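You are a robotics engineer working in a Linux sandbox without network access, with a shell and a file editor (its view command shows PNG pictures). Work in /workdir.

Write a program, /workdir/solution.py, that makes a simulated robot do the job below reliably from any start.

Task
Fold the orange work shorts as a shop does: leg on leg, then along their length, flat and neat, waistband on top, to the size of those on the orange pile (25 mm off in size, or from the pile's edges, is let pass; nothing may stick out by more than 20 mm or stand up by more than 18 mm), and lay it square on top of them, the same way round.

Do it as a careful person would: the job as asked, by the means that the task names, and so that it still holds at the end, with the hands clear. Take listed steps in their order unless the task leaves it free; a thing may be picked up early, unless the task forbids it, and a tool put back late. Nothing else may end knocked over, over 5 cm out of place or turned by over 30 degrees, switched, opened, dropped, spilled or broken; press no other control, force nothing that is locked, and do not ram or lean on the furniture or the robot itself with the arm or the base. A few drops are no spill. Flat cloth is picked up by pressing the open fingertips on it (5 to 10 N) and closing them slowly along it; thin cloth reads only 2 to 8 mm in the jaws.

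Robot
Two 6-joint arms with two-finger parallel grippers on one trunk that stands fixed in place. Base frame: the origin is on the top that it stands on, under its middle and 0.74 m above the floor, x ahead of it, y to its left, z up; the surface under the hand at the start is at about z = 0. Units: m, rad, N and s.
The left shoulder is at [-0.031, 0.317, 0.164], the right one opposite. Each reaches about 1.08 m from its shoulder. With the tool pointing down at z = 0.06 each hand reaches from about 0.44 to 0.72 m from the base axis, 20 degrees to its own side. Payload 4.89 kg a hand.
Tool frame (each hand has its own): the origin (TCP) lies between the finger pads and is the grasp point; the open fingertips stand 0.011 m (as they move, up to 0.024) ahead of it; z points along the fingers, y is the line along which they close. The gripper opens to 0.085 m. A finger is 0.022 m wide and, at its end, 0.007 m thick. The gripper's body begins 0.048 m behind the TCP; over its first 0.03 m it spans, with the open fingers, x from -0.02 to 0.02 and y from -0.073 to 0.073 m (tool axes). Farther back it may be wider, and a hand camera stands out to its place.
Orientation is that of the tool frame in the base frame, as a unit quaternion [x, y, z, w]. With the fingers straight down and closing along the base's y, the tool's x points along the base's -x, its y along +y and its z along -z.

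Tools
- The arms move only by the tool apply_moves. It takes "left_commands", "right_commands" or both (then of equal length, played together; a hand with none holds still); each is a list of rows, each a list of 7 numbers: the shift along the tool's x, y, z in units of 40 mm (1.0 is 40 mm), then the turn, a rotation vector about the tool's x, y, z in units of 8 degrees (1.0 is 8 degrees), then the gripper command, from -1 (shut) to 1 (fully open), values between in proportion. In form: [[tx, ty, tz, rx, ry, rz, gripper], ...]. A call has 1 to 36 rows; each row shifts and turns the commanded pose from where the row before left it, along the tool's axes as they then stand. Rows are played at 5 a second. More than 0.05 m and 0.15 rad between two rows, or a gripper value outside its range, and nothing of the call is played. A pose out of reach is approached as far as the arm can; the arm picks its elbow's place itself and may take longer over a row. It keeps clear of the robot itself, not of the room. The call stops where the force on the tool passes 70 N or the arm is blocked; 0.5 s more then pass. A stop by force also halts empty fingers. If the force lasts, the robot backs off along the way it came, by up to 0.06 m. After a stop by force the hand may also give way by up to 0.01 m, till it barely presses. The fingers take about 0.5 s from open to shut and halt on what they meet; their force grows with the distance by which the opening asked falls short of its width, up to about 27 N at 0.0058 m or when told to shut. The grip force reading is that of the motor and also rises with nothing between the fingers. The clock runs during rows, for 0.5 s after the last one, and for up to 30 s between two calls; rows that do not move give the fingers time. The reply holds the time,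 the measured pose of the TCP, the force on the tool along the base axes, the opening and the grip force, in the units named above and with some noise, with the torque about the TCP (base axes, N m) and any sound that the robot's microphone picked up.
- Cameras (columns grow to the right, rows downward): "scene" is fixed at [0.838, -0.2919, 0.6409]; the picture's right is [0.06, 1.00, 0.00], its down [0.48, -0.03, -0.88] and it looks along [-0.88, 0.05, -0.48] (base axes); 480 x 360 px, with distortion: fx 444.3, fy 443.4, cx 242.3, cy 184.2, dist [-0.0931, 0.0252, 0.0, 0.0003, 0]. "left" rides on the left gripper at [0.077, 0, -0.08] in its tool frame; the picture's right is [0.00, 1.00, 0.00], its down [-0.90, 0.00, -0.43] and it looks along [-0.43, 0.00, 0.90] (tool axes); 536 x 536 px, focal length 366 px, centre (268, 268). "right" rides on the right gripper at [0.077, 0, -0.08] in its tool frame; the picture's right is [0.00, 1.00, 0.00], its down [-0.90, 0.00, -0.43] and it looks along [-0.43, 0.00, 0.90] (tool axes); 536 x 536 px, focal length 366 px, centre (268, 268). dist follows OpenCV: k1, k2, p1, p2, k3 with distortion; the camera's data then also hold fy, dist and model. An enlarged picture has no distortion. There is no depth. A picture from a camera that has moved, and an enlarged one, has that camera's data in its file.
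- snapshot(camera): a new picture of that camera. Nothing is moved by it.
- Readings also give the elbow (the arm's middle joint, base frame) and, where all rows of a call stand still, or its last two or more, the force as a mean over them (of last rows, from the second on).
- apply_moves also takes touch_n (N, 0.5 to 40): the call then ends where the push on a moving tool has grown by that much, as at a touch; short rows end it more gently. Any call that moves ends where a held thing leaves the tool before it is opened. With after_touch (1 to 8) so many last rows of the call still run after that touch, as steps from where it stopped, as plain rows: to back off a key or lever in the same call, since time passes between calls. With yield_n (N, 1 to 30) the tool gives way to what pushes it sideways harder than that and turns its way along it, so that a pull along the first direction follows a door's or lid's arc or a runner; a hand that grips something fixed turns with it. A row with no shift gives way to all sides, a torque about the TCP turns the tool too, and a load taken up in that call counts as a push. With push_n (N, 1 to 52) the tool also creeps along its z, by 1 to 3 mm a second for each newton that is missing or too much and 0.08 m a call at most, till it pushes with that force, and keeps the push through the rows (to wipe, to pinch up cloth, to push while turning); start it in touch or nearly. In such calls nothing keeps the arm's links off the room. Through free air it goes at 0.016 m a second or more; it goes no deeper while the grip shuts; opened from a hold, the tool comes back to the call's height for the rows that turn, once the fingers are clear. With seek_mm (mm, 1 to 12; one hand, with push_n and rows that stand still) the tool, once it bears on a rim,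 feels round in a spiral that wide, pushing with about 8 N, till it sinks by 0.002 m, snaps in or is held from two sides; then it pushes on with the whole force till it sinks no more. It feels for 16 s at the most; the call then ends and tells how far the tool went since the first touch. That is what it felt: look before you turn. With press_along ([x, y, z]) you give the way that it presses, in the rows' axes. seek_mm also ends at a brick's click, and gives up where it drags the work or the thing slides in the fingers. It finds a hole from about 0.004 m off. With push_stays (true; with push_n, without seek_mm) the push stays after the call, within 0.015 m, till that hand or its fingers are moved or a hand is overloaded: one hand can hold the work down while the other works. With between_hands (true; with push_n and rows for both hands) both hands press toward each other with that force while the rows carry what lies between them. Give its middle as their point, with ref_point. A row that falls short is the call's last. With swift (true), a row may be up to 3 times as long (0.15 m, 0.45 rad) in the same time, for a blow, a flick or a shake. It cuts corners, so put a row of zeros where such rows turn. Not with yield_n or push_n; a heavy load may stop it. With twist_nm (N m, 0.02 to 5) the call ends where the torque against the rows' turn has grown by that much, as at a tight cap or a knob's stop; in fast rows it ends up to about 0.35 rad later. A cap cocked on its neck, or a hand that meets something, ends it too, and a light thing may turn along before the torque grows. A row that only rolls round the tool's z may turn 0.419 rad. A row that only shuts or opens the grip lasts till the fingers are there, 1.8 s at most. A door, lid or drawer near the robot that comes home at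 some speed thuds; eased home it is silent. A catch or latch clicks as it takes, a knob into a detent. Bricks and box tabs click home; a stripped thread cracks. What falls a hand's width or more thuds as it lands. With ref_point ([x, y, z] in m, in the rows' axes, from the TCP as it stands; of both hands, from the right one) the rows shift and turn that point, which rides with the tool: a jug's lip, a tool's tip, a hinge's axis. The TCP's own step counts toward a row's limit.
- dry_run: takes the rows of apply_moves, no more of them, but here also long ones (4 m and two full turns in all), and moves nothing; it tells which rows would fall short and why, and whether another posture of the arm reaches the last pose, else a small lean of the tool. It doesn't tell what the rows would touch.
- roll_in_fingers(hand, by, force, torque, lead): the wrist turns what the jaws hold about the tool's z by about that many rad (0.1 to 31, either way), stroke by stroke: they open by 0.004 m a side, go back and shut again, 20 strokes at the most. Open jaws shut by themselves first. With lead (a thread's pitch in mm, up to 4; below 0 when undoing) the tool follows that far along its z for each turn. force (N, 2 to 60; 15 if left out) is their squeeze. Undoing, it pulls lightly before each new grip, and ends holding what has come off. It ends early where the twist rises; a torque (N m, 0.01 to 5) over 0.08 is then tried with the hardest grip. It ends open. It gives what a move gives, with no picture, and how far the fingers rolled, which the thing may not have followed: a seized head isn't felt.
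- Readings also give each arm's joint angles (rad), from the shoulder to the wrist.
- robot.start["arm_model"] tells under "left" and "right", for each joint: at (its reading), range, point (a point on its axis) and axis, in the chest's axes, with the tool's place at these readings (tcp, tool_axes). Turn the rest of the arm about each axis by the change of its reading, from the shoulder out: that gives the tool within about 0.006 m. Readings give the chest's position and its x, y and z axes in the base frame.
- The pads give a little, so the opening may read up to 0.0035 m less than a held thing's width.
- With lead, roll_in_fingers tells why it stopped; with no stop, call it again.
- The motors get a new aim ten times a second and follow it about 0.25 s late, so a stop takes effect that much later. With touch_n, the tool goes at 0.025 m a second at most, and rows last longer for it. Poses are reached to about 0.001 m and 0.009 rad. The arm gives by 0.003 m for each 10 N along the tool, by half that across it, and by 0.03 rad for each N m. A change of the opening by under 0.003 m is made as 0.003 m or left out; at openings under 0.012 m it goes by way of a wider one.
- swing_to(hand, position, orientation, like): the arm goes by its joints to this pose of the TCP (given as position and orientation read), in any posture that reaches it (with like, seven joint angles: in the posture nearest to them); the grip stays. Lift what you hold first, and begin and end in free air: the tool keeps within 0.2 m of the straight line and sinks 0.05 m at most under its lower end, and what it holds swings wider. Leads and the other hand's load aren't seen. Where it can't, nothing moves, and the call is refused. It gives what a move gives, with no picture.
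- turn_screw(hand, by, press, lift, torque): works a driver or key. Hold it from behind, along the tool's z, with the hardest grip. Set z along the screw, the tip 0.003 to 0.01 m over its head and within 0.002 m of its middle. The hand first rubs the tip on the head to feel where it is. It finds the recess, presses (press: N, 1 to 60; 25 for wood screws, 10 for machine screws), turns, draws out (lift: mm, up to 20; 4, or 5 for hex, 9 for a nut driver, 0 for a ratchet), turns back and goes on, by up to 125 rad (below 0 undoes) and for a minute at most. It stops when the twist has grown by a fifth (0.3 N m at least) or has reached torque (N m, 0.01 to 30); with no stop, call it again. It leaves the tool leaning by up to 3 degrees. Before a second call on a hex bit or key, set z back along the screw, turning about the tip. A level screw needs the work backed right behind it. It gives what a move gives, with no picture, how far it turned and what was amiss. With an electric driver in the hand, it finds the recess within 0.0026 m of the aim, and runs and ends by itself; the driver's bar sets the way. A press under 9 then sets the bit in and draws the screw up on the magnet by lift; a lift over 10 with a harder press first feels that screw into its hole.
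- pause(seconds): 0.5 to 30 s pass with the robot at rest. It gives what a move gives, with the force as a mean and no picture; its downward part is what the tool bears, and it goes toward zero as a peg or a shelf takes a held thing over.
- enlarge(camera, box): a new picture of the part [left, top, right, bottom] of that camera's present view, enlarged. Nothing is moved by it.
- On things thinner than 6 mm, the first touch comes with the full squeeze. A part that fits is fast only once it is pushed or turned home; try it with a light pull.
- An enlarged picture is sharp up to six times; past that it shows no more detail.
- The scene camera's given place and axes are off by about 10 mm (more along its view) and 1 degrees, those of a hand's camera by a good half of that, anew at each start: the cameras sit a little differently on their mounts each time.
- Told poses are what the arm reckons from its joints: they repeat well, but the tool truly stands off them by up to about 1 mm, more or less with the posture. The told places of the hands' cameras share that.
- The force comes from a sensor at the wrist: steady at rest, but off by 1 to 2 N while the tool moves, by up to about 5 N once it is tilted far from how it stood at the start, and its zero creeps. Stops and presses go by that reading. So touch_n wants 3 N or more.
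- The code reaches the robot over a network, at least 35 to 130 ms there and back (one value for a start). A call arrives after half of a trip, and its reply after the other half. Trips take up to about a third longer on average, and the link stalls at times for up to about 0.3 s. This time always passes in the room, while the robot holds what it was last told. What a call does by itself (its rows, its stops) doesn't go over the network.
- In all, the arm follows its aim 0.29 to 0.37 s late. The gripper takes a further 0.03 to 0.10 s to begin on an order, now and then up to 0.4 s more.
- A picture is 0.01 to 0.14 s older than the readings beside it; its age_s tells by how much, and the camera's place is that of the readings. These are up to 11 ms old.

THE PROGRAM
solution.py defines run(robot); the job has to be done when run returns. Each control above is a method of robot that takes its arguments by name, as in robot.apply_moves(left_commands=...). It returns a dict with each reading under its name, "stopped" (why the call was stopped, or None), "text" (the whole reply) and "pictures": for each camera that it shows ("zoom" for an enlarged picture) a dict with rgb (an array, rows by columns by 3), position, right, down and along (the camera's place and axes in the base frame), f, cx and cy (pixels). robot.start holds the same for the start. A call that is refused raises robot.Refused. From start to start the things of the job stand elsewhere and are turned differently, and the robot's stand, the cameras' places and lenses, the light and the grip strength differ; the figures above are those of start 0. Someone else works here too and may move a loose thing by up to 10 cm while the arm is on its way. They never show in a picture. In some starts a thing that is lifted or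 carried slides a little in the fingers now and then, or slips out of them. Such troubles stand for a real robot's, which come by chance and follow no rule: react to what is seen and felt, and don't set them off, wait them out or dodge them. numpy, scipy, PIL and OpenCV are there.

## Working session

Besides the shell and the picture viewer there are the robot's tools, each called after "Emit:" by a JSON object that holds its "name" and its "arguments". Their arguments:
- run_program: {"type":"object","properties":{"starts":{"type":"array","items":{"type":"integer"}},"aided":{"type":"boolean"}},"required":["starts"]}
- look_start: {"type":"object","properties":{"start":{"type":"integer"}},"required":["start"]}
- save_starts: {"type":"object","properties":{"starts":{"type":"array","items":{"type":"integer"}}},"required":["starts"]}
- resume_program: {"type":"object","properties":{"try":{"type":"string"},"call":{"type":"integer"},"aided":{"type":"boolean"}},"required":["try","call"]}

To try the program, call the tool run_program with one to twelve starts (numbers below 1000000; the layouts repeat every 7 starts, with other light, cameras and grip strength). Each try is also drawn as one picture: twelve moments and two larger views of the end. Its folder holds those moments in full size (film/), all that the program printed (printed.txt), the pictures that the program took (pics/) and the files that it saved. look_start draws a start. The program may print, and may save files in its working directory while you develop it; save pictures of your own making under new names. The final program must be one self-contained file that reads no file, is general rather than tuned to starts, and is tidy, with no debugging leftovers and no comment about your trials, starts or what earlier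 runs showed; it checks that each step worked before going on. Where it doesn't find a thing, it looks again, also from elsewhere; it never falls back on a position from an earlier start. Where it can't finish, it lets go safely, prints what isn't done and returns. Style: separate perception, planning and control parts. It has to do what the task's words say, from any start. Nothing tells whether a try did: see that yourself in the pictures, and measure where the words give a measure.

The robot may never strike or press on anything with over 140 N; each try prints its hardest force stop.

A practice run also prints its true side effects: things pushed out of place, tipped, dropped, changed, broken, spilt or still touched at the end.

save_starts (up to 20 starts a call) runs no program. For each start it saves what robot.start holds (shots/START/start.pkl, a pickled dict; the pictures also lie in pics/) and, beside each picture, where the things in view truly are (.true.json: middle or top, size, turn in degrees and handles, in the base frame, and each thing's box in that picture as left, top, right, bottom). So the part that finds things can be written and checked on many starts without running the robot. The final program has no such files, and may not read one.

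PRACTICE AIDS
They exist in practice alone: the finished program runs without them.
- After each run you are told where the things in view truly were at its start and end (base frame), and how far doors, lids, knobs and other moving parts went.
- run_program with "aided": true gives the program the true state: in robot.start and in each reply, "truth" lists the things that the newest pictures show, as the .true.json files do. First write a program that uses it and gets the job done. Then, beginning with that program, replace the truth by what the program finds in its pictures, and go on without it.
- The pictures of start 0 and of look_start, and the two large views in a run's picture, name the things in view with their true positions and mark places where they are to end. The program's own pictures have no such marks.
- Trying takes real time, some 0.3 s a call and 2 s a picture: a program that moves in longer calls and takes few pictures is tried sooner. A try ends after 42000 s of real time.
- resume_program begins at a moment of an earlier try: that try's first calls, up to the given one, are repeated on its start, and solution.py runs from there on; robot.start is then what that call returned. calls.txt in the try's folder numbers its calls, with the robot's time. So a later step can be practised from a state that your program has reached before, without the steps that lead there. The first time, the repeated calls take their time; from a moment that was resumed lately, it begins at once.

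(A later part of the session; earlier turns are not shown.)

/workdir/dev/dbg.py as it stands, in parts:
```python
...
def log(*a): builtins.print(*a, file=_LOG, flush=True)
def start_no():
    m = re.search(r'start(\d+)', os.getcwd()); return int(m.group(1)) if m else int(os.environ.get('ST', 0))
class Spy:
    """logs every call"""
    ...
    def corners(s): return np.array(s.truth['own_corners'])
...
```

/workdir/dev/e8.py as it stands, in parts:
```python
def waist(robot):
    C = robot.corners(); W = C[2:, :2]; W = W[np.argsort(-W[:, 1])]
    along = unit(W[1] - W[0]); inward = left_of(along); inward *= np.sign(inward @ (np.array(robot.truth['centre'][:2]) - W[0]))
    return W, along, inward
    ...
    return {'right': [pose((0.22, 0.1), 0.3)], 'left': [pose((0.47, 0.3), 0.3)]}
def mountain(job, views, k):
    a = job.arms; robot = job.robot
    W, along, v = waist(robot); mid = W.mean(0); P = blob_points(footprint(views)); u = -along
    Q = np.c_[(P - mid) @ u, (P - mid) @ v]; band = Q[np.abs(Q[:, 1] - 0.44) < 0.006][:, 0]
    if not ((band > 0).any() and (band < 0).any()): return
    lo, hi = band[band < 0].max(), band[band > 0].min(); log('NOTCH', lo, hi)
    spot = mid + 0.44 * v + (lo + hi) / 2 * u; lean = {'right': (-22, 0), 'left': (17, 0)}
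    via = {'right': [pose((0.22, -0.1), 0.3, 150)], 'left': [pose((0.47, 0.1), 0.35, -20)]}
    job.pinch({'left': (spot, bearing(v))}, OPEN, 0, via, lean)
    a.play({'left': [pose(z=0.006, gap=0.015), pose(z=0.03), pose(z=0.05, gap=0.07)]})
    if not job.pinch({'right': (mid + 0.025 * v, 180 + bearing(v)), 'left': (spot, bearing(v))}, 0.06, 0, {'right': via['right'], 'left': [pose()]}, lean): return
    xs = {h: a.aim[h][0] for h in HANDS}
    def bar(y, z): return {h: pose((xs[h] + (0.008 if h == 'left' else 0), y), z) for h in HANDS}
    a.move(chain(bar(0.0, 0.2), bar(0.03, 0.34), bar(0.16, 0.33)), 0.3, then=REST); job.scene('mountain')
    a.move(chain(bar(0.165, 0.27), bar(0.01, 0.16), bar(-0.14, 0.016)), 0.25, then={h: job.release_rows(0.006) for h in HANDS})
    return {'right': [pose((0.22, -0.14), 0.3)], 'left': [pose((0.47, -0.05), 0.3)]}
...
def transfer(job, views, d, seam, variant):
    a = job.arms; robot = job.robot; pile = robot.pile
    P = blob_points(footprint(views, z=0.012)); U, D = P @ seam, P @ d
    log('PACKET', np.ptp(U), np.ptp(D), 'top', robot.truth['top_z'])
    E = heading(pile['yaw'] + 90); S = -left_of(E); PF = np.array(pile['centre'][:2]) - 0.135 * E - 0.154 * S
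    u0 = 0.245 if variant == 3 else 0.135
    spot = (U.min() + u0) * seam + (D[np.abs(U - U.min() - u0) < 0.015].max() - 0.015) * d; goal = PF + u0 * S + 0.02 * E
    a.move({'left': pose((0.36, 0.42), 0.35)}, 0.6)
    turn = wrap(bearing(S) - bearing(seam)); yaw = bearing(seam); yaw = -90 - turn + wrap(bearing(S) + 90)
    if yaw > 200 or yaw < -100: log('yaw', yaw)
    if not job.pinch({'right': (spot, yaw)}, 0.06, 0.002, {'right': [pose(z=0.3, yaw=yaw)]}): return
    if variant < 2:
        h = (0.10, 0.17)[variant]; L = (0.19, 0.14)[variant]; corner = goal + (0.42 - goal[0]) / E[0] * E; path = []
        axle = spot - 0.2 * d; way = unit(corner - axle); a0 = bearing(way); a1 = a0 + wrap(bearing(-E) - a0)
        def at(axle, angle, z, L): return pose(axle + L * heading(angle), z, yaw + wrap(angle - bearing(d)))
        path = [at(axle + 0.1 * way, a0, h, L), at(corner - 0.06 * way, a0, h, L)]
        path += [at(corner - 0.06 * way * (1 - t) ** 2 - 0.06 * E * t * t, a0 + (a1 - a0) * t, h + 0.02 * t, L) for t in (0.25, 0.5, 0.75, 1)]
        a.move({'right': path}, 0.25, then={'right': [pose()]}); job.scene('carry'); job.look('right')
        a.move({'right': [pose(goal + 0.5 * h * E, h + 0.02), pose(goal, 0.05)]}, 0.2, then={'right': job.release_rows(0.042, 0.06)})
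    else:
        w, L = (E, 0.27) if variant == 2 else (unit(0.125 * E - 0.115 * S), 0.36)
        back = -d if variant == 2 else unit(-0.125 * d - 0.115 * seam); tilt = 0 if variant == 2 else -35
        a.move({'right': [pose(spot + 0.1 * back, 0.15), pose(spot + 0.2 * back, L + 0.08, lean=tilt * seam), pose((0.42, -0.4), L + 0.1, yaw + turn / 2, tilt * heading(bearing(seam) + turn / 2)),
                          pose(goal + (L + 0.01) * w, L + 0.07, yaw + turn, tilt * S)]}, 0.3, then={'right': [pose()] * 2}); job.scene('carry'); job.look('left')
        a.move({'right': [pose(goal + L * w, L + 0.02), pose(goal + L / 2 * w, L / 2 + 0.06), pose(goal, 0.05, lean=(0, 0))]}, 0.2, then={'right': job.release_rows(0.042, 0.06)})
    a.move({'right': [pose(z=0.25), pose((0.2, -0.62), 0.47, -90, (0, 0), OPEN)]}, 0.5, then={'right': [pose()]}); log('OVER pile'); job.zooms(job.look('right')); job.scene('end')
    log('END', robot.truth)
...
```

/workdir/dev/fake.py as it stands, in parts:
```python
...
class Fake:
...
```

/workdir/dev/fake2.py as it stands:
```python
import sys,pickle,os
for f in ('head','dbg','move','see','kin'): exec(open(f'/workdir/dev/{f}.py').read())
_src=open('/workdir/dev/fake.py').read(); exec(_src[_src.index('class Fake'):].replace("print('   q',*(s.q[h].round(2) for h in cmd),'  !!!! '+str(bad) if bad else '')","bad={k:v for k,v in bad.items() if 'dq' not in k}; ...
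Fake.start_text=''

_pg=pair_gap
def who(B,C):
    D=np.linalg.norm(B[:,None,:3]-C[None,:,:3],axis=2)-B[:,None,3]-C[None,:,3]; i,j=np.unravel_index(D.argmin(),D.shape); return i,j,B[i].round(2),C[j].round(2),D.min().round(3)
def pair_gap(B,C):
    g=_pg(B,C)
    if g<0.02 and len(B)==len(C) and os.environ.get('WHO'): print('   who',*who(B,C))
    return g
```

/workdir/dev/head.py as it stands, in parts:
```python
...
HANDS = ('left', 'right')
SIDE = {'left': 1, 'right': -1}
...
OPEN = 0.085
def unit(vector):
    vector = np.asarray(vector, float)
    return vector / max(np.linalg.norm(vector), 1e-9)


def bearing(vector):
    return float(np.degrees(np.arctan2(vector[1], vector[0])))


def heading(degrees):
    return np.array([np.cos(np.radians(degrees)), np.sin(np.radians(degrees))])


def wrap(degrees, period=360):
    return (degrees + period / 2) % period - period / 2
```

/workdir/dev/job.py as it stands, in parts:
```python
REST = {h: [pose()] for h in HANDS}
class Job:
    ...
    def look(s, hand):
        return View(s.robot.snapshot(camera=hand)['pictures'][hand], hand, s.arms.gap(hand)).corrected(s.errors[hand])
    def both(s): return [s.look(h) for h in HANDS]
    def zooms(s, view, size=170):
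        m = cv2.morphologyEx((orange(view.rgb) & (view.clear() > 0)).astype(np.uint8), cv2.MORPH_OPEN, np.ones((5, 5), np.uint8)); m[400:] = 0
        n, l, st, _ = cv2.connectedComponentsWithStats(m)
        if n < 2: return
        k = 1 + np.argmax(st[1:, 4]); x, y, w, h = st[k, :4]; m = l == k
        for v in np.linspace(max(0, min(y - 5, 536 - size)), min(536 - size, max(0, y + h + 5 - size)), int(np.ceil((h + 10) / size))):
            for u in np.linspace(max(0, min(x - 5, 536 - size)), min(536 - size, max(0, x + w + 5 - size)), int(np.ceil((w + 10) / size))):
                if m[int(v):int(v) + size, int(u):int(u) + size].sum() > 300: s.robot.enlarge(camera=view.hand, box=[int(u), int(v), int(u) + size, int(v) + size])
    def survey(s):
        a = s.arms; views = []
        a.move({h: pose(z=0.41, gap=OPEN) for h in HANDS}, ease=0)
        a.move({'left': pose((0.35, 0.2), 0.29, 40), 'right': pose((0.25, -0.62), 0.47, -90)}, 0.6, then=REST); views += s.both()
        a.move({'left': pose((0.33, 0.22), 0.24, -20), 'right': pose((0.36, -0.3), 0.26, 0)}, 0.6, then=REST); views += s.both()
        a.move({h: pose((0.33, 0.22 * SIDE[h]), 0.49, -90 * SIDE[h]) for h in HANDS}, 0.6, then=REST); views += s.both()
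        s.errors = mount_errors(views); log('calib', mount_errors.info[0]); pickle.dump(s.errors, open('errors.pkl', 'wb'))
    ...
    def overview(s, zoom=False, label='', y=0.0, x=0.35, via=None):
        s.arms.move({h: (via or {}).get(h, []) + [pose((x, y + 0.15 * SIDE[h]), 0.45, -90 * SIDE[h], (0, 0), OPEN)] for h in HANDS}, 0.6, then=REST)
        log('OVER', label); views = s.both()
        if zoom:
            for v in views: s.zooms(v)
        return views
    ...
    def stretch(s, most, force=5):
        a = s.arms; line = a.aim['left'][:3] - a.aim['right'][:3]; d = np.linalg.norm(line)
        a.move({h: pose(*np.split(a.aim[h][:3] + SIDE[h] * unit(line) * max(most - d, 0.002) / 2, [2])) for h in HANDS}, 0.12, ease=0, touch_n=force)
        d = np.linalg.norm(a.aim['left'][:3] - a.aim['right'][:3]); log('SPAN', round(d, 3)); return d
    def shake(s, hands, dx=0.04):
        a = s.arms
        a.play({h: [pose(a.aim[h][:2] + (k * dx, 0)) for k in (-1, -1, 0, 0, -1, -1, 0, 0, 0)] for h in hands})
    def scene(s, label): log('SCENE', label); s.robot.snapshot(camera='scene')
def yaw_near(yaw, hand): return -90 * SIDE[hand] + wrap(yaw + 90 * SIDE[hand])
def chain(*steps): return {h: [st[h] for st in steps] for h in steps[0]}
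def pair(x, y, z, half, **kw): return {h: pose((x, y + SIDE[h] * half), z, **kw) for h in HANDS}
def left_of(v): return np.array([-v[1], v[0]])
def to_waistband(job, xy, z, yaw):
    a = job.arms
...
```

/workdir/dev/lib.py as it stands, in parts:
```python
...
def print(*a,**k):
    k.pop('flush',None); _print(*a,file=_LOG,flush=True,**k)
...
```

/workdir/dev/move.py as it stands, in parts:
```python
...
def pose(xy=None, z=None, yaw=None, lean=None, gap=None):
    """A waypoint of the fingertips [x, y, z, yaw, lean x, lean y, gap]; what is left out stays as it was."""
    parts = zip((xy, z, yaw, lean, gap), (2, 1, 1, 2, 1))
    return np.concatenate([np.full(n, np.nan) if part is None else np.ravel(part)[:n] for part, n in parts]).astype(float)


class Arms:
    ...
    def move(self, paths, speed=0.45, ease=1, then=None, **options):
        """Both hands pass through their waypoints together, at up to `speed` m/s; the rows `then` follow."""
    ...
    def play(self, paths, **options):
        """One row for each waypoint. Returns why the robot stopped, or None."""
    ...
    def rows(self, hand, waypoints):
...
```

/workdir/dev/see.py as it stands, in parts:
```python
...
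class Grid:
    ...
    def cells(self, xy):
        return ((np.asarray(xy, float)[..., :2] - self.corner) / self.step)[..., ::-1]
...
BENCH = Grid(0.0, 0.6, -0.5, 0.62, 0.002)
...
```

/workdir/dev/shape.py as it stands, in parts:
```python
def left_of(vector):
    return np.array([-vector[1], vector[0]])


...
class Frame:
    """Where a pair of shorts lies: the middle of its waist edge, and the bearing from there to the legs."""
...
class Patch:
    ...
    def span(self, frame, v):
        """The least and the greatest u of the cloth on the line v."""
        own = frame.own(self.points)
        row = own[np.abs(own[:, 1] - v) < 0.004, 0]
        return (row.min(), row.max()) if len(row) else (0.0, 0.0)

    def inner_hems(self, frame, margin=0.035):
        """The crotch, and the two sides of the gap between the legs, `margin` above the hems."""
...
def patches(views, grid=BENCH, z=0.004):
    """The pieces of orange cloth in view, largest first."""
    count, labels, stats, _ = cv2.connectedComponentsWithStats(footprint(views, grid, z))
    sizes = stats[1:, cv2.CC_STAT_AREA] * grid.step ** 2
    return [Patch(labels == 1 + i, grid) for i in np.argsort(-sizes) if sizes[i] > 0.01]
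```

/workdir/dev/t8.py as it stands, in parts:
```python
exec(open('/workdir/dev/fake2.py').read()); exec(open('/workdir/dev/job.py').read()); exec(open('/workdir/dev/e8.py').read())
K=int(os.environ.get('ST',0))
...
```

View /workdir/pics/a.png

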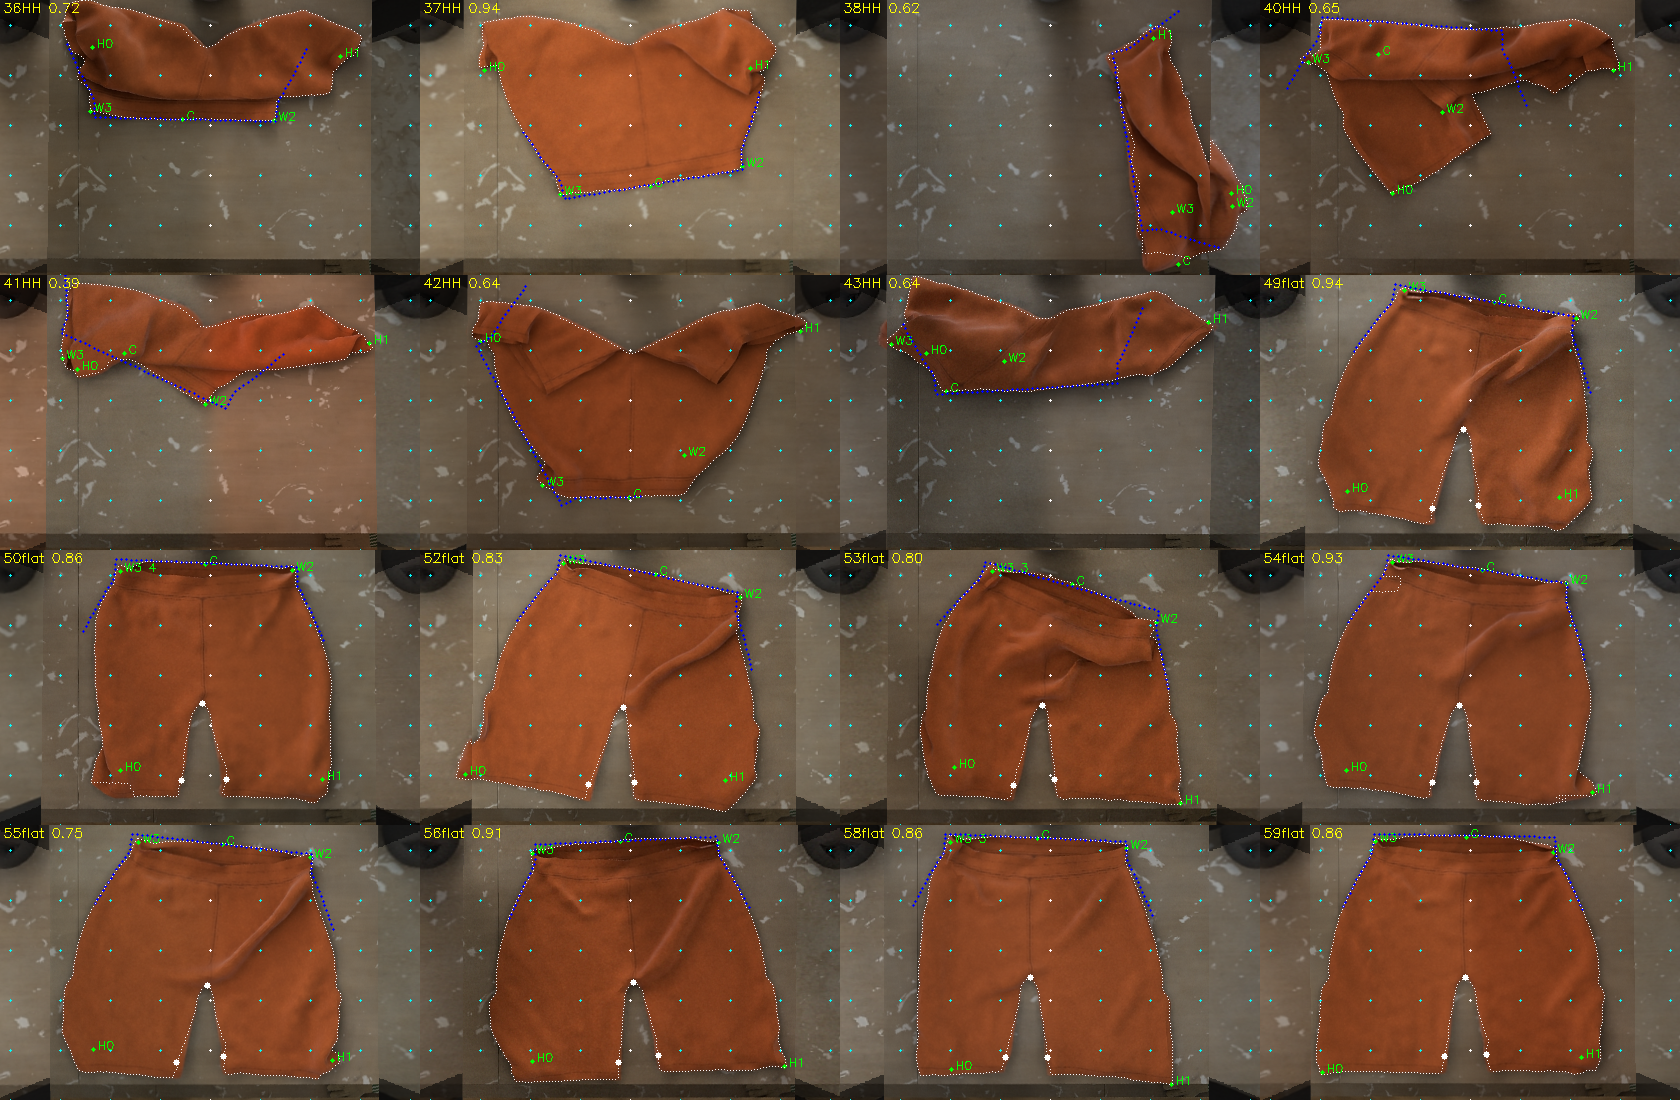

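```bash
cd /workdir; cat > dev/e9.py <<'E'
from collections import namedtuple
Grip = namedtuple('Grip', 'xy yaw lean gap z slide', defaults=((0, 0), 0.06, 0.0, (0, 0)))
TABLE = Grid(-0.2, 0.57, -1.04, 0.1, 0.002)
BASE = {h: np.array([0.06, 0.42 * SIDE[h]]) for h in HANDS}
def roomy(hand, xy, lean=(0, 0)):
    lean = np.array(lean, float); wrist = np.array(xy) - 0.27 * np.sin(np.radians(lean)) - BASE[hand]
    return lean - unit(wrist) * np.degrees(max(0, 0.285 - np.linalg.norm(wrist)) / 0.27)
def pinch(job, grips, via=None):
    a = job.arms; rows = {}; paths = {}; sliding = any(np.any(g.slide) for g in grips.values())
    for h, g in grips.items():
        slide = np.array(g.slide, float); tilt = 8 * unit(slide)
        paths[h] = (via or {}).get(h, []) + [pose(g.xy - slide, g.z + 0.062, g.yaw, g.lean + tilt, g.gap)]
        rows[h] = [pose(z=g.z + d) for d in (0.03, 0.01, 0, 0)]
        if sliding: rows[h] += [pose(g.xy - t * slide) for t in (0.75, 0.5, 0.25, 0)] + [pose(lean=g.lean + tilt / 2), pose(lean=g.lean), pose()]
        rows[h] += [pose(g.xy + 0.0015 * k * heading(g.yaw), gap=w) for w, k in zip(np.linspace(g.gap, 0, 5)[1:], (1, -1, 1, -1))] + [pose(g.xy)]
    if a.move(paths, 0.5, then=rows): return False
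    return all(a.gap(h) > 0.001 for h in grips)
def let_go(job, z, away, gap):
    """opens, lifts a little, looks"""
    a = job.arms
    a.play({h: [pose(z=z + 0.004), pose(z=z, gap=gap / 3), pose(gap=2 * gap / 3), pose(gap=gap), pose(), pose(a.aim[h][:2] + away[h] / 2, z + 0.004), pose(a.aim[h][:2] + away[h], z + 0.015), pose(z=z + 0.045), pose(z=z + 0.075)] for h in HANDS})
    log('LETGO'); job.both()
def spread(job, views, k):
    a = job.arms; patch = patches(views)[0]; F, score = patch.fit(WAIST_SHAPE); log('WAIST', F.origin, F.angle, score)
    if score < 0.68: return
    gap, inset = ((0.05, 0.017), (0.04, 0.009))[k % 2]; grips = {}
    ends = patch.span(F, 0.022); sign = 1 if F.u[1] > 0 else -1
    for h in HANDS:
        s = SIDE[h] * sign; u = np.clip(ends[s > 0], -0.182, 0.182) - s * 0.024
        grips[h] = Grip(F.at((u, inset)), yaw_near(bearing(-s * F.u), h), gap=gap)
    if not pinch(job, grips): return
    half = np.linalg.norm(grips['left'].xy - grips['right'].xy) / 2
    a.move(chain({h: pose(z=0.1) for h in HANDS}, {h: pose((0.45, SIDE[h] * half), 0.53, -90 * SIDE[h]) for h in HANDS}), 0.4)
    half = (job.stretch(0.39) - 0.008) / 2; job.shake(HANDS); log('HANG'); job.both()
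    end = {h: pose((0.12, SIDE[h] * half - 0.005), 0.018, lean=(0, 10 * SIDE[h])) for h in HANDS}
    a.move(chain(pair(0.55, -0.005, 0.51, half), pair(0.555, -0.005, 0.455, half), pair(0.33, -0.005, 0.26, half), end), 0.3)
    if (k // 2) % 2: let_go(job, 0.005, {h: np.array([0, 0.0]) for h in HANDS}, 0.085)
    else: let_go(job, 0.005, {h: np.array([-0.025, 0.0]) for h in HANDS}, 0.06)
    return True
def mountain(job, views, k):
    a = job.arms; patch = patches(views)[0]; F, score = patch.fit(WAIST_SHAPE, range(-30, 31, 5)); found = F and patch.inner_hems(F)
    if not found: return
    crotch, (near, far) = found; top = F.at((np.mean(patch.span(F, 0.04)), 0)); down = unit(crotch - top)
    across, notch = unit(far - near), np.linalg.norm(far - near); bite = (0.02, 0.028)[(k // 4) % 2]
    slide = max(0, notch - (OPEN - 2 * bite)); hem = (near + far) / 2 + slide / 2 * across
    log('FLAT', round(score, 2), 'area', patch.area, 'top', top, 'crotch', crotch, 'notch', near, far, notch)
    grips = {'left': Grip(top + 0.047 * down, bearing(down), -28 * down, 0.055), 'right': Grip(hem, bearing(across) - 90, (17, 0), OPEN, 0, slide * across)}
    via = {'left': [pose((0.24, 0.12), 0.25, -20)], 'right': [pose((0.47, -0.1), 0.33, 20)]}
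    if not pinch(job, grips, via): return
    line = hem - grips['left'].xy; length = np.linalg.norm(line) + 0.004; a0 = bearing(line)
    def bar(c, angle, z, tip=0, drop=0.0):
        v = heading(angle); u = left_of(v); c = np.array(c)
        return {'left': pose(c, z, angle, roomy('left', c, -28 * v + tip * u)), 'right': pose(c + length * v, z - drop, angle, 17 * v + tip * u)}
    a.move(chain(bar(grips['left'].xy + (0.01, 0), a0, 0.15), bar(grips['left'].xy + (0.015, 0), a0, 0.33, drop=0.02), bar((0.2, 0.17), -35, 0.34, drop=0.02), bar((0.38, 0.36), -72, 0.34, drop=0.02), bar((0.5, 0.48), -90, 0.33, drop=0.02)), 0.35, then=REST)
    log('HANG'); job.both(); job.scene('mountain')
    a.move(chain(bar((0.55, 0.5), -90, 0.285, 15, 0.02), bar((0.545, 0.5), -95, 0.22, 20, 0.01), bar((0.45, 0.51), -96, 0.135, 15), bar((0.335, 0.52), -96.5, 0.016, 0)), 0.25)
    let_go(job, 0.007, {h: np.array([-0.02, 0.0]) for h in HANDS}, 0.06)
    return True
def box(F): return F.at((0.1535, 0.134)), wrap(F.angle + 180)
def find_pile(job, xy, yaw, via=()):
    a = job.arms; a.move({'right': [*via, pose(xy, 0.45, yaw, (0, 0), OPEN)]}, 0.6, then={'right': [pose()]})
    return pile_in([job.look('right')], job)
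def pile_in(views, job):
    F, score = max((p.fit(PILE_SHAPE) for p in patches(views, TABLE, 0.026)[:2]), key=lambda f: f[1]); log('PILE', *box(F), round(score, 2), job.robot.pile and (job.robot.pile['centre'], job.robot.pile['yaw'] + 90))
    return F
def shove(job, start, goal, turn, half, offset, yaw, lean, z=0.006):
    """start, goal: centre and bearing of the pile; turn: which way it is pushed"""
    a = job.arms
    def at(t, back, z):
        centre = start[0] + t * (goal[0] - start[0]); angle = start[1] + t * (goal[1] - start[1]); way = heading(angle + turn)
        xy = centre - (half + 0.011 + back) * way + offset * left_of(way)
        return pose(xy, z, angle + yaw, roomy('right', xy, lean * way), OPEN)
    a.move({'right': [at(0, 0.02, 0.2), at(0, 0.02, 0.07)]}, 0.5, then={'right': [at(0, 0.02, 0.03), at(0, 0.02, z), pose()]})
    a.move({'right': [at(t, 0, z) for t in np.linspace(0, 1, 6)]}, 0.2, then={'right': [pose(), pose(), at(1, 0.012, z + 0.003), at(1, 0.02, 0.04), at(1, 0.02, 0.1)]})
def fetch(job, park_y):
    F = find_pile(job, (0.25, -0.62), -90, [pose((0.38, -0.1), 0.35, -60)]); home = box(F)
    lane = np.array([0.355, home[0][1] + (0.355 - home[0][0]) * np.tan(np.radians(home[1] / 2))]), 0.0
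    shove(job, home, lane, 0, 0.139, 0, 0, 0)
    F = find_pile(job, (0.36, -0.62), -90, [pose(z=0.2)])
    shove(job, box(F), (np.array([0.36, park_y]), 0.0), 90, 0.1585, -0.015, -90, 5)
    return home, find_pile(job, (0.37, park_y + 0.04), -90, [pose(z=0.2)])
def cross(job, strip, F, pile, k):
    a = job.arms; lo, hi = strip.span(F, 0.275); us = {'left': lo + 0.03, 'right': hi - 0.035}
    grips = {h: Grip(F.at((us[h], 0.28)), bearing(F.u), (0, 0), 0.06, 0.001) for h in HANDS}
    grips['left'] = grips['left']._replace(lean=roomy('left', grips['left'].xy))
    if grips['right'].xy[0] > 0.5: grips['right'] = grips['right']._replace(lean=min(20, (grips['right'].xy[0] - 0.5) * 500) * F.u)
    if not pinch(job, grips, {'left': [pose((0.3, 0.35), 0.25, bearing(F.u))], 'right': [pose((0.47, 0.05), 0.25, bearing(F.u))]}): return
    width = us['right'] - us['left'] + 0.002; middle = np.mean([g.xy for g in grips.values()], 0); a0 = bearing(F.u); a1 = bearing(pile.u)
    def bar(xy, z, angle): return {h: pose(p := xy - SIDE[h] * width / 2 * heading(angle), z, angle, roomy(h, p)) for h in HANDS}
    def over(v, z): return bar(pile.at((0.004 + 0.03 + width / 2, v)), z + 0.032, a1)
    a.move(chain({h: pose(z=0.15) for h in HANDS}, bar(middle + (-0.01, 0), 0.33, a0), bar(np.array([0.42, 0.08]), 0.35, (a0 + a1) / 2), over(0.0, 0.32)), 0.3, then=REST)
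    log('HANG'); job.both(); job.scene('cross')
    a.move(chain(over(-0.03, 0.27), over(0.117, 0.16), over(0.257, 0.02)), 0.25)
    let_go(job, 0.042, {h: 0.02 * pile.v for h in HANDS}, 0.06)
    return True
def put_back(job, pile, home):
    lane = np.array([0.335, home[0][1] + (0.335 - home[0][0]) * np.tan(np.radians(home[1] / 2))]), 0.0
    shove(job, box(pile), lane, -90, 0.1585, 0, -90, 10, 0.008)
    F = find_pile(job, (0.36, -0.62), -90, [pose(z=0.2)])
    shove(job, box(F), home, 180, 0.139, -0.015, 0, 4, 0.008)
    find_pile(job, (0.2, -0.62), -90, [pose(z=0.25)]); log('OVER pile'); job.zooms(job.look('right')); job.scene('end'); log('END', job.robot.truth, job.robot.pile)
def run(robot):
    robot = Spy(robot); job = Job(robot); a = job.arms; k = start_no() % 12
    job.survey()
    if not to_waistband(job, (0.16, -0.13), 0.003, 90): return
    if not spread(job, job.overview(False, 'HH'), k): return
    views = job.overview(False, 'flat', x=0.32, via={h: [pose((0.2, 0.17 * SIDE[h]), 0.25)] for h in HANDS})
    if not mountain(job, views, k): return
    views = job.overview(True, 'half', 0.32, x=0.42, via={h: [pose(z=0.25)] for h in HANDS})
    strip = patches(views, z=0.008)[0]; F, score = strip.fit(STRIP_SHAPE, range(-130, -69, 5)); own = F.own(strip.points)
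    log('STRIP', F.origin, F.angle, score, 'u', own[:, 0].min(), own[:, 0].max(), 'v', own[:, 1].min(), own[:, 1].max(), 'truth', F.own(robot.corners()[:, :2]).ravel())
    if score < 0.5: return
    home, pile = fetch(job, min(-0.13, strip.points[:, 1].min() - 0.175))
    if not cross(job, strip, F, pile, k): return
    job.overview(True, 'packet', box(pile)[0][1], x=0.38, via={h: [pose(z=0.25)] for h in HANDS})
    log('PACKET', pile.own(np.r_[robot.corners()[:, :2], [robot.truth['neck'][:2]]]).ravel(), robot.truth)
    a.move({'left': pose((0.36, 0.42), 0.35), 'right': pose(z=0.35)}, 0.6)
    put_back(job, pile, home)
E
python3 - <<'E'
s=open('/workdir/dev/e8.py').read()
head=s[:s.index('def waist(')].replace("def left_of(v): return np.array([-v[1], v[0]])\n","")
open('/workdir/dev/stagea.py','w').write(head)
E
cat > dev/t9.py <<'E'
exec(open('/workdir/dev/fake2.py').read())
for f in ('shape','job','stagea',os.environ.get('E','e9')): exec(open(f'/workdir/dev/{f}.py').read())
r=Fake(0); r.state['text']=''; r.state['stopped']=None
for h in HANDS: r.start['pictures'].setdefault(h,r.start['pictures']['scene'])
mount_errors=lambda v:{h:np.zeros(6) for h in HANDS}; mount_errors.info=[0]
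pickle.dump=lambda *a:0
tips=iter([((0.42,-0.18),(0,-1),0),((0.42,0.14),(0,1),3)])
Job.tip=lambda s,*a,**k:[np.array(v) if i<2 else v for i,v in enumerate(next(tips))]
Job.zooms=lambda *a:0
_st=Job.stretch; Job.stretch=lambda s,most,force=5:_st(s,most-0.05)
HALF=np.r_[[(0,0)],SEAM,[(0.045,0.48),(0,0.29)]]
M=[None]
def footprint(views,grid=BENCH,z=0):
    m=np.zeros(grid.x.shape,np.uint8)
    for p in (M[0] if grid is not TABLE else [PF[0].at(PILE_SHAPE)]): cv2.fillPoly(m,[grid.cells(p).round().astype(np.int32)],1)
    return m
def pf(c,th): F=Frame((0,0),th+180); return Frame(np.array(c)-F.at((0.1535,0.134)),th+180)
PF=[pf(eval(os.environ.get('P','[0.207,-0.688]')),float(os.environ.get('Y',6)))]
_sh=shove
def shove(job,start,goal,*a,**k): print('SHOVE'); _sh(job,start,goal,*a,**k); PF[0]=pf(*goal)
_ov=Job.overview
def ov(s,z=False,label='',*a,**kw):
    if label=='HH': F=Frame((0.47,0),180); M[0]=[F.at(HALF),F.at(HALF*(-1,1))]
    if label=='flat': F=Frame((0.085,0),0); M[0]=[F.at(HALF),F.at(HALF*(-1,1))]
    if label=='half': M[0]=[Frame((0.325,0.57),-100).at(HALF)]
    return _ov(s,z,label,*a,**kw)
Job.overview=ov
def keep(s,r):
    if s.truth is None: s.truth=dict(centre=[0.3,0,0],neck=[0.47,0,0],own_corners=[[0.42,0.14,0]]*4,top_z=0)
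Spy.keep=keep
run(r)
E
python3 dev/t9.py 2>&1 | grep -E '!!!!|^[A-Z]|Error|line' | cut -c1-200
```

```text
SCENE HH
OVER HH
WAIST [0.471 0.   ] -179.97036524563413 1.0
SPAN 0.34
HANG
LETGO
OVER flat
FLAT 1.0 area 0.23906 top [0.083 0.   ] crotch [0.38 0.  ] notch [ 0.53  -0.036] [0.53  0.036] 0.07200000000000001
  !!!! {'l.bracket': (0.019, 10)}
HANG
SCENE mountain
  !!!! {'l.wall': (0.01, 3)}
LETGO
OVER half
STRIP [0.323 0.57 ] -99.44998019182334 0.958041958041958 u -0.0021628135762151502 0.2888141798254741 v -0.0009341240621351297 0.4837742813554304 truth [0.166 0.408 0.166 0.408 0.166 0.408 0.166 0.408]
PILE [ 0.207 -0.688] 5.935076913557282 1.0 None
SHOVE
PILE [ 0.355 -0.68 ] 0.050889345979555856 1.0 None
SHOVE
PILE [ 0.36 -0.13] 0.3824655988341874 1.0 None
  !!!! {'r.wall': (0.008, 12)}
  !!!! {'r.wall': (0.01, 0)}
HANG
SCENE cross
LETGO
OVER packet
PACKET [-0.116  0.072 -0.116  0.072 -0.116  0.072 -0.116  0.072  0.025  0.023] {'centre': [0.3, 0, 0], 'neck': [0.47, 0, 0], 'own_corners': [[0.42, 0.14, 0], [0.42, 0.14, 0], [0.42, 0.14, 0], [0.42, 0
SHOVE
PILE [ 0.335 -0.682] 0.07721061496738457 1.0 None
SHOVE
  !!!! {'r.wall': (0.009, 5)}
PILE [ 0.207 -0.688] 5.814983656182449 1.0 None
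OVER pile
SCENE end
END {'centre': [0.3, 0, 0], 'neck': [0.47, 0, 0], 'own_corners': [[0.42, 0.14, 0], [0.42, 0.14, 0], [0.42, 0.14, 0], [0.42, 0.14, 0]], 'top_z': 0} None
```

```bash
cd /workdir; ls dev runs; cat dev/e9.py
```

```text
dev:
dbg.py
e1.py
e2.py
e3.py
e4.py
e5.py
e6.py
e7.py
e8.py
e9.py
fake.py
fake2.py
head.py
job.py
kin.py
lib.py
move.py
old
ov.py
p1.py
p2.py
see.py
shape.py
sheet.py
show.py
stagea.py
t8.py
t9.py
tp2.py
viz.py

runs:
002_start1
003_start0
004_start0
005_start0
005_start1
005_start2
005_start3
006_start12
006_start13
006_start14
006_start16
006_start17
006_start18
006_start19
006_start20
006_start21
006_start22
006_start23
007_start0
008_start2
009_start0
009_start1
009_start2
009_start3
009_start4
009_start5
009_start6
010_start24
010_start25
010_start26
010_start27
010_start28
010_start30
010_start31
010_start32
010_start33
010_start34
010_start35
011_start36
011_start37
011_start38
011_start39
011_start40
011_start41
011_start42
011_start43
011_start44
011_start45
011_start46
011_start47
012_start0
013_start48
013_start49
013_start50
013_start51
013_start52
013_start53
013_start54
013_start55
013_start56
013_start58
013_start59
014_start0
014_start2
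014_start3
014_start4
014_start5
014_start6
from collections import namedtuple
Grip = namedtuple('Grip', 'xy yaw lean gap z slide', defaults=((0, 0), 0.06, 0.0, (0, 0)))
TABLE = Grid(-0.2, 0.57, -1.04, 0.1, 0.002)
BASE = {h: np.array([0.06, 0.42 * SIDE[h]]) for h in HANDS}
def roomy(hand, xy, lean=(0, 0)):
    lean = np.array(lean, float); wrist = np.array(xy) - 0.27 * np.sin(np.radians(lean)) - BASE[hand]
    return lean - unit(wrist) * np.degrees(max(0, 0.285 - np.linalg.norm(wrist)) / 0.27)
def pinch(job, grips, via=None):
    a = job.arms; rows = {}; paths = {}; sliding = any(np.any(g.slide) for g in grips.values())
    for h, g in grips.items():
        slide = np.array(g.slide, float); tilt = 8 * unit(slide)
        paths[h] = (via or {}).get(h, []) + [pose(g.xy - slide, g.z + 0.062, g.yaw, g.lean + tilt, g.gap)]
        rows[h] = [pose(z=g.z + d) for d in (0.03, 0.01, 0, 0)]
        if sliding: rows[h] += [pose(g.xy - t * slide) for t in (0.75, 0.5, 0.25, 0)] + [pose(lean=g.lean + tilt / 2), pose(lean=g.lean), pose()]
        rows[h] += [pose(g.xy + 0.0015 * k * heading(g.yaw), gap=w) for w, k in zip(np.linspace(g.gap, 0, 5)[1:], (1, -1, 1, -1))] + [pose(g.xy)]
    if a.move(paths, 0.5, then=rows): return False
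    return all(a.gap(h) > 0.001 for h in grips)
def let_go(job, z, away, gap):
    """opens, lifts a little, looks"""
    a = job.arms
    a.play({h: [pose(z=z + 0.004), pose(z=z, gap=gap / 3), pose(gap=2 * gap / 3), pose(gap=gap), pose(), pose(a.aim[h][:2] + away[h] / 2, z + 0.004), pose(a.aim[h][:2] + away[h], z + 0.015), pose(z=z + 0.045), pose(z=z + 0.075)] for h in HANDS})
    log('LETGO'); job.both()
def spread(job, views, k):
    a = job.arms; patch = patches(views)[0]; F, score = patch.fit(WAIST_SHAPE); log('WAIST', F.origin, F.angle, score)
    if score < 0.68: return
    gap, inset = ((0.05, 0.017), (0.04, 0.009))[k % 2]; grips = {}
    ends = patch.span(F, 0.022); sign = 1 if F.u[1] > 0 else -1
    for h in HANDS:
        s = SIDE[h] * sign; u = np.clip(ends[s > 0], -0.182, 0.182) - s * 0.024
        grips[h] = Grip(F.at((u, inset)), yaw_near(bearing(-s * F.u), h), gap=gap)
    if not pinch(job, grips): return
    half = np.linalg.norm(grips['left'].xy - grips['right'].xy) / 2
    a.move(chain({h: pose(z=0.1) for h in HANDS}, {h: pose((0.45, SIDE[h] * half), 0.53, -90 * SIDE[h]) for h in HANDS}), 0.4)
    half = (job.stretch(0.39) - 0.008) / 2; job.shake(HANDS); log('HANG'); job.both()
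    end = {h: pose((0.12, SIDE[h] * half - 0.005), 0.018, lean=(0, 10 * SIDE[h])) for h in HANDS}
    a.move(chain(pair(0.55, -0.005, 0.51, half), pair(0.555, -0.005, 0.455, half), pair(0.33, -0.005, 0.26, half), end), 0.3)
    if (k // 2) % 2: let_go(job, 0.005, {h: np.array([0, 0.0]) for h in HANDS}, 0.085)
    else: let_go(job, 0.005, {h: np.array([-0.025, 0.0]) for h in HANDS}, 0.06)
    return True
def mountain(job, views, k):
    a = job.arms; patch = patches(views)[0]; F, score = patch.fit(WAIST_SHAPE, range(-30, 31, 5)); found = F and patch.inner_hems(F)
    if not found: return
    crotch, (near, far) = found; top = F.at((np.mean(patch.span(F, 0.04)), 0)); down = unit(crotch - top)
    across, notch = unit(far - near), np.linalg.norm(far - near); bite = (0.02, 0.028)[(k // 4) % 2]
    slide = max(0, notch - (OPEN - 2 * bite)); hem = (near + far) / 2 + slide / 2 * across
    log('FLAT', round(score, 2), 'area', patch.area, 'top', top, 'crotch', crotch, 'notch', near, far, notch)
    grips = {'left': Grip(top + 0.047 * down, bearing(down), -28 * down, 0.055), 'right': Grip(hem, bearing(across) - 90, (17, 0), OPEN, 0, slide * across)}
    via = {'left': [pose((0.24, 0.12), 0.25, -20)], 'right': [pose((0.47, -0.1), 0.33, 20)]}
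    if not pinch(job, grips, via): return
    line = hem - grips['left'].xy; length = np.linalg.norm(line) + 0.004; a0 = bearing(line)
    def bar(c, angle, z, tip=0, drop=0.0):
        v = heading(angle); u = left_of(v); c = np.array(c)
        return {'left': pose(c, z, angle, roomy('left', c, -28 * v + tip * u)), 'right': pose(c + length * v, z - drop, angle, 17 * v + tip * u)}
    a.move(chain(bar(grips['left'].xy + (0.01, 0), a0, 0.15), bar(grips['left'].xy + (0.015, 0), a0, 0.33, drop=0.02), bar((0.2, 0.17), -35, 0.34, drop=0.02), bar((0.38, 0.36), -72, 0.34, drop=0.02), bar((0.5, 0.48), -90, 0.33, drop=0.02)), 0.35, then=REST)
    log('HANG'); job.both(); job.scene('mountain')
    a.move(chain(bar((0.55, 0.5), -90, 0.285, 15, 0.02), bar((0.545, 0.5), -95, 0.22, 20, 0.01), bar((0.45, 0.51), -96, 0.135, 15), bar((0.335, 0.52), -96.5, 0.016, 0)), 0.25)
    let_go(job, 0.007, {h: np.array([-0.02, 0.0]) for h in HANDS}, 0.06)
    return True
def box(F): return F.at((0.1535, 0.134)), wrap(F.angle + 180)
def find_pile(job, xy, yaw, via=()):
    a = job.arms; a.move({'right': [*via, pose(xy, 0.45, yaw, (0, 0), OPEN)]}, 0.6, then={'right': [pose()]})
    return pile_in([job.look('right')], job)
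def pile_in(views, job):
    F, score = max((p.fit(PILE_SHAPE) for p in patches(views, TABLE, 0.026)[:2]), key=lambda f: f[1]); log('PILE', *box(F), round(score, 2), job.robot.pile and (job.robot.pile['centre'], job.robot.pile['yaw'] + 90))
    return F
def shove(job, start, goal, turn, half, offset, yaw, lean, z=0.006):
    """start, goal: centre and bearing of the pile; turn: which way it is pushed"""
    a = job.arms
    def at(t, back, z):
        centre = start[0] + t * (goal[0] - start[0]); angle = start[1] + t * (goal[1] - start[1]); way = heading(angle + turn)
        xy = centre - (half + 0.011 + back) * way + offset * left_of(way)
        return pose(xy, z, angle + yaw, roomy('right', xy, lean * way), OPEN)
    a.move({'right': [at(0, 0.02, 0.2), at(0, 0.02, 0.07)]}, 0.5, then={'right': [at(0, 0.02, 0.03), at(0, 0.02, z), pose()]})
    a.move({'right': [at(t, 0, z) for t in np.linspace(0, 1, 6)]}, 0.2, then={'right': [pose(), pose(), at(1, 0.012, z + 0.003), at(1, 0.02, 0.04), at(1, 0.02, 0.1)]})
def fetch(job, park_y):
    F = find_pile(job, (0.25, -0.62), -90, [pose((0.38, -0.1), 0.35, -60)]); home = box(F)
    lane = np.array([0.355, home[0][1] + (0.355 - home[0][0]) * np.tan(np.radians(home[1] / 2))]), 0.0
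    shove(job, home, lane, 0, 0.139, 0, 0, 0)
    F = find_pile(job, (0.36, -0.62), -90, [pose(z=0.2)])
    shove(job, box(F), (np.array([0.36, park_y]), 0.0), 90, 0.1585, -0.015, -90, 5)
    return home, find_pile(job, (0.37, park_y + 0.04), -90, [pose(z=0.2)])
def cross(job, strip, F, pile, k):
    a = job.arms; lo, hi = strip.span(F, 0.275); us = {'left': lo + 0.03, 'right': hi - 0.035}
    grips = {h: Grip(F.at((us[h], 0.28)), bearing(F.u), (0, 0), 0.06, 0.001) for h in HANDS}
    grips['left'] = grips['left']._replace(lean=roomy('left', grips['left'].xy))
    if grips['right'].xy[0] > 0.5: grips['right'] = grips['right']._replace(lean=min(20, (grips['right'].xy[0] - 0.5) * 500) * F.u)
    if not pinch(job, grips, {'left': [pose((0.3, 0.35), 0.25, bearing(F.u))], 'right': [pose((0.47, 0.05), 0.25, bearing(F.u))]}): return
    width = us['right'] - us['left'] + 0.002; middle = np.mean([g.xy for g in grips.values()], 0); a0 = bearing(F.u); a1 = bearing(pile.u)
    def bar(xy, z, angle): return {h: pose(p := xy - SIDE[h] * width / 2 * heading(angle), z, angle, roomy(h, p)) for h in HANDS}
    def over(v, z): return bar(pile.at((0.004 + 0.03 + width / 2, v)), z + 0.032, a1)
    a.move(chain({h: pose(z=0.15) for h in HANDS}, bar(middle + (-0.01, 0), 0.33, a0), bar(np.array([0.42, 0.08]), 0.35, (a0 + a1) / 2), over(0.0, 0.32)), 0.3, then=REST)
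    log('HANG'); job.both(); job.scene('cross')
    a.move(chain(over(-0.03, 0.27), over(0.117, 0.16), over(0.257, 0.02)), 0.25)
    let_go(job, 0.042, {h: 0.02 * pile.v for h in HANDS}, 0.06)
    return True
def put_back(job, pile, home):
    lane = np.array([0.335, home[0][1] + (0.335 - home[0][0]) * np.tan(np.radians(home[1] / 2))]), 0.0
    shove(job, box(pile), lane, -90, 0.1585, 0, -90, 10, 0.008)
    F = find_pile(job, (0.36, -0.62), -90, [pose(z=0.2)])
    shove(job, box(F), home, 180, 0.139, -0.015, 0, 4, 0.008)
    find_pile(job, (0.2, -0.62), -90, [pose(z=0.25)]); log('OVER pile'); job.zooms(job.look('right')); job.scene('end'); log('END', job.robot.truth, job.robot.pile)
def run(robot):
    robot = Spy(robot); job = Job(robot); a = job.arms; k = start_no() % 12
    job.survey()
    if not to_waistband(job, (0.16, -0.13), 0.003, 90): return
    if not spread(job, job.overview(False, 'HH'), k): return
    views = job.overview(False, 'flat', x=0.32, via={h: [pose((0.2, 0.17 * SIDE[h]), 0.25)] for h in HANDS})
    if not mountain(job, views, k): return
    views = job.overview(True, 'half', 0.32, x=0.42, via={h: [pose(z=0.25)] for h in HANDS})
    strip = patches(views, z=0.008)[0]; F, score = strip.fit(STRIP_SHAPE, range(-130, -69, 5)); own = F.own(strip.points)
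    log('STRIP', F.origin, F.angle, score, 'u', own[:, 0].min(), own[:, 0].max(), 'v', own[:, 1].min(), own[:, 1].max(), 'truth', F.own(robot.corners()[:, :2]).ravel())
    if score < 0.5: return
    home, pile = fetch(job, min(-0.13, strip.points[:, 1].min() - 0.175))
    if not cross(job, strip, F, pile, k): return
    job.overview(True, 'packet', box(pile)[0][1], x=0.38, via={h: [pose(z=0.25)] for h in HANDS})
    log('PACKET', pile.own(np.r_[robot.corners()[:, :2], [robot.truth['neck'][:2]]]).ravel(), robot.truth)
    a.move({'left': pose((0.36, 0.42), 0.35), 'right': pose(z=0.35)}, 0.6)
    put_back(job, pile, home)
```

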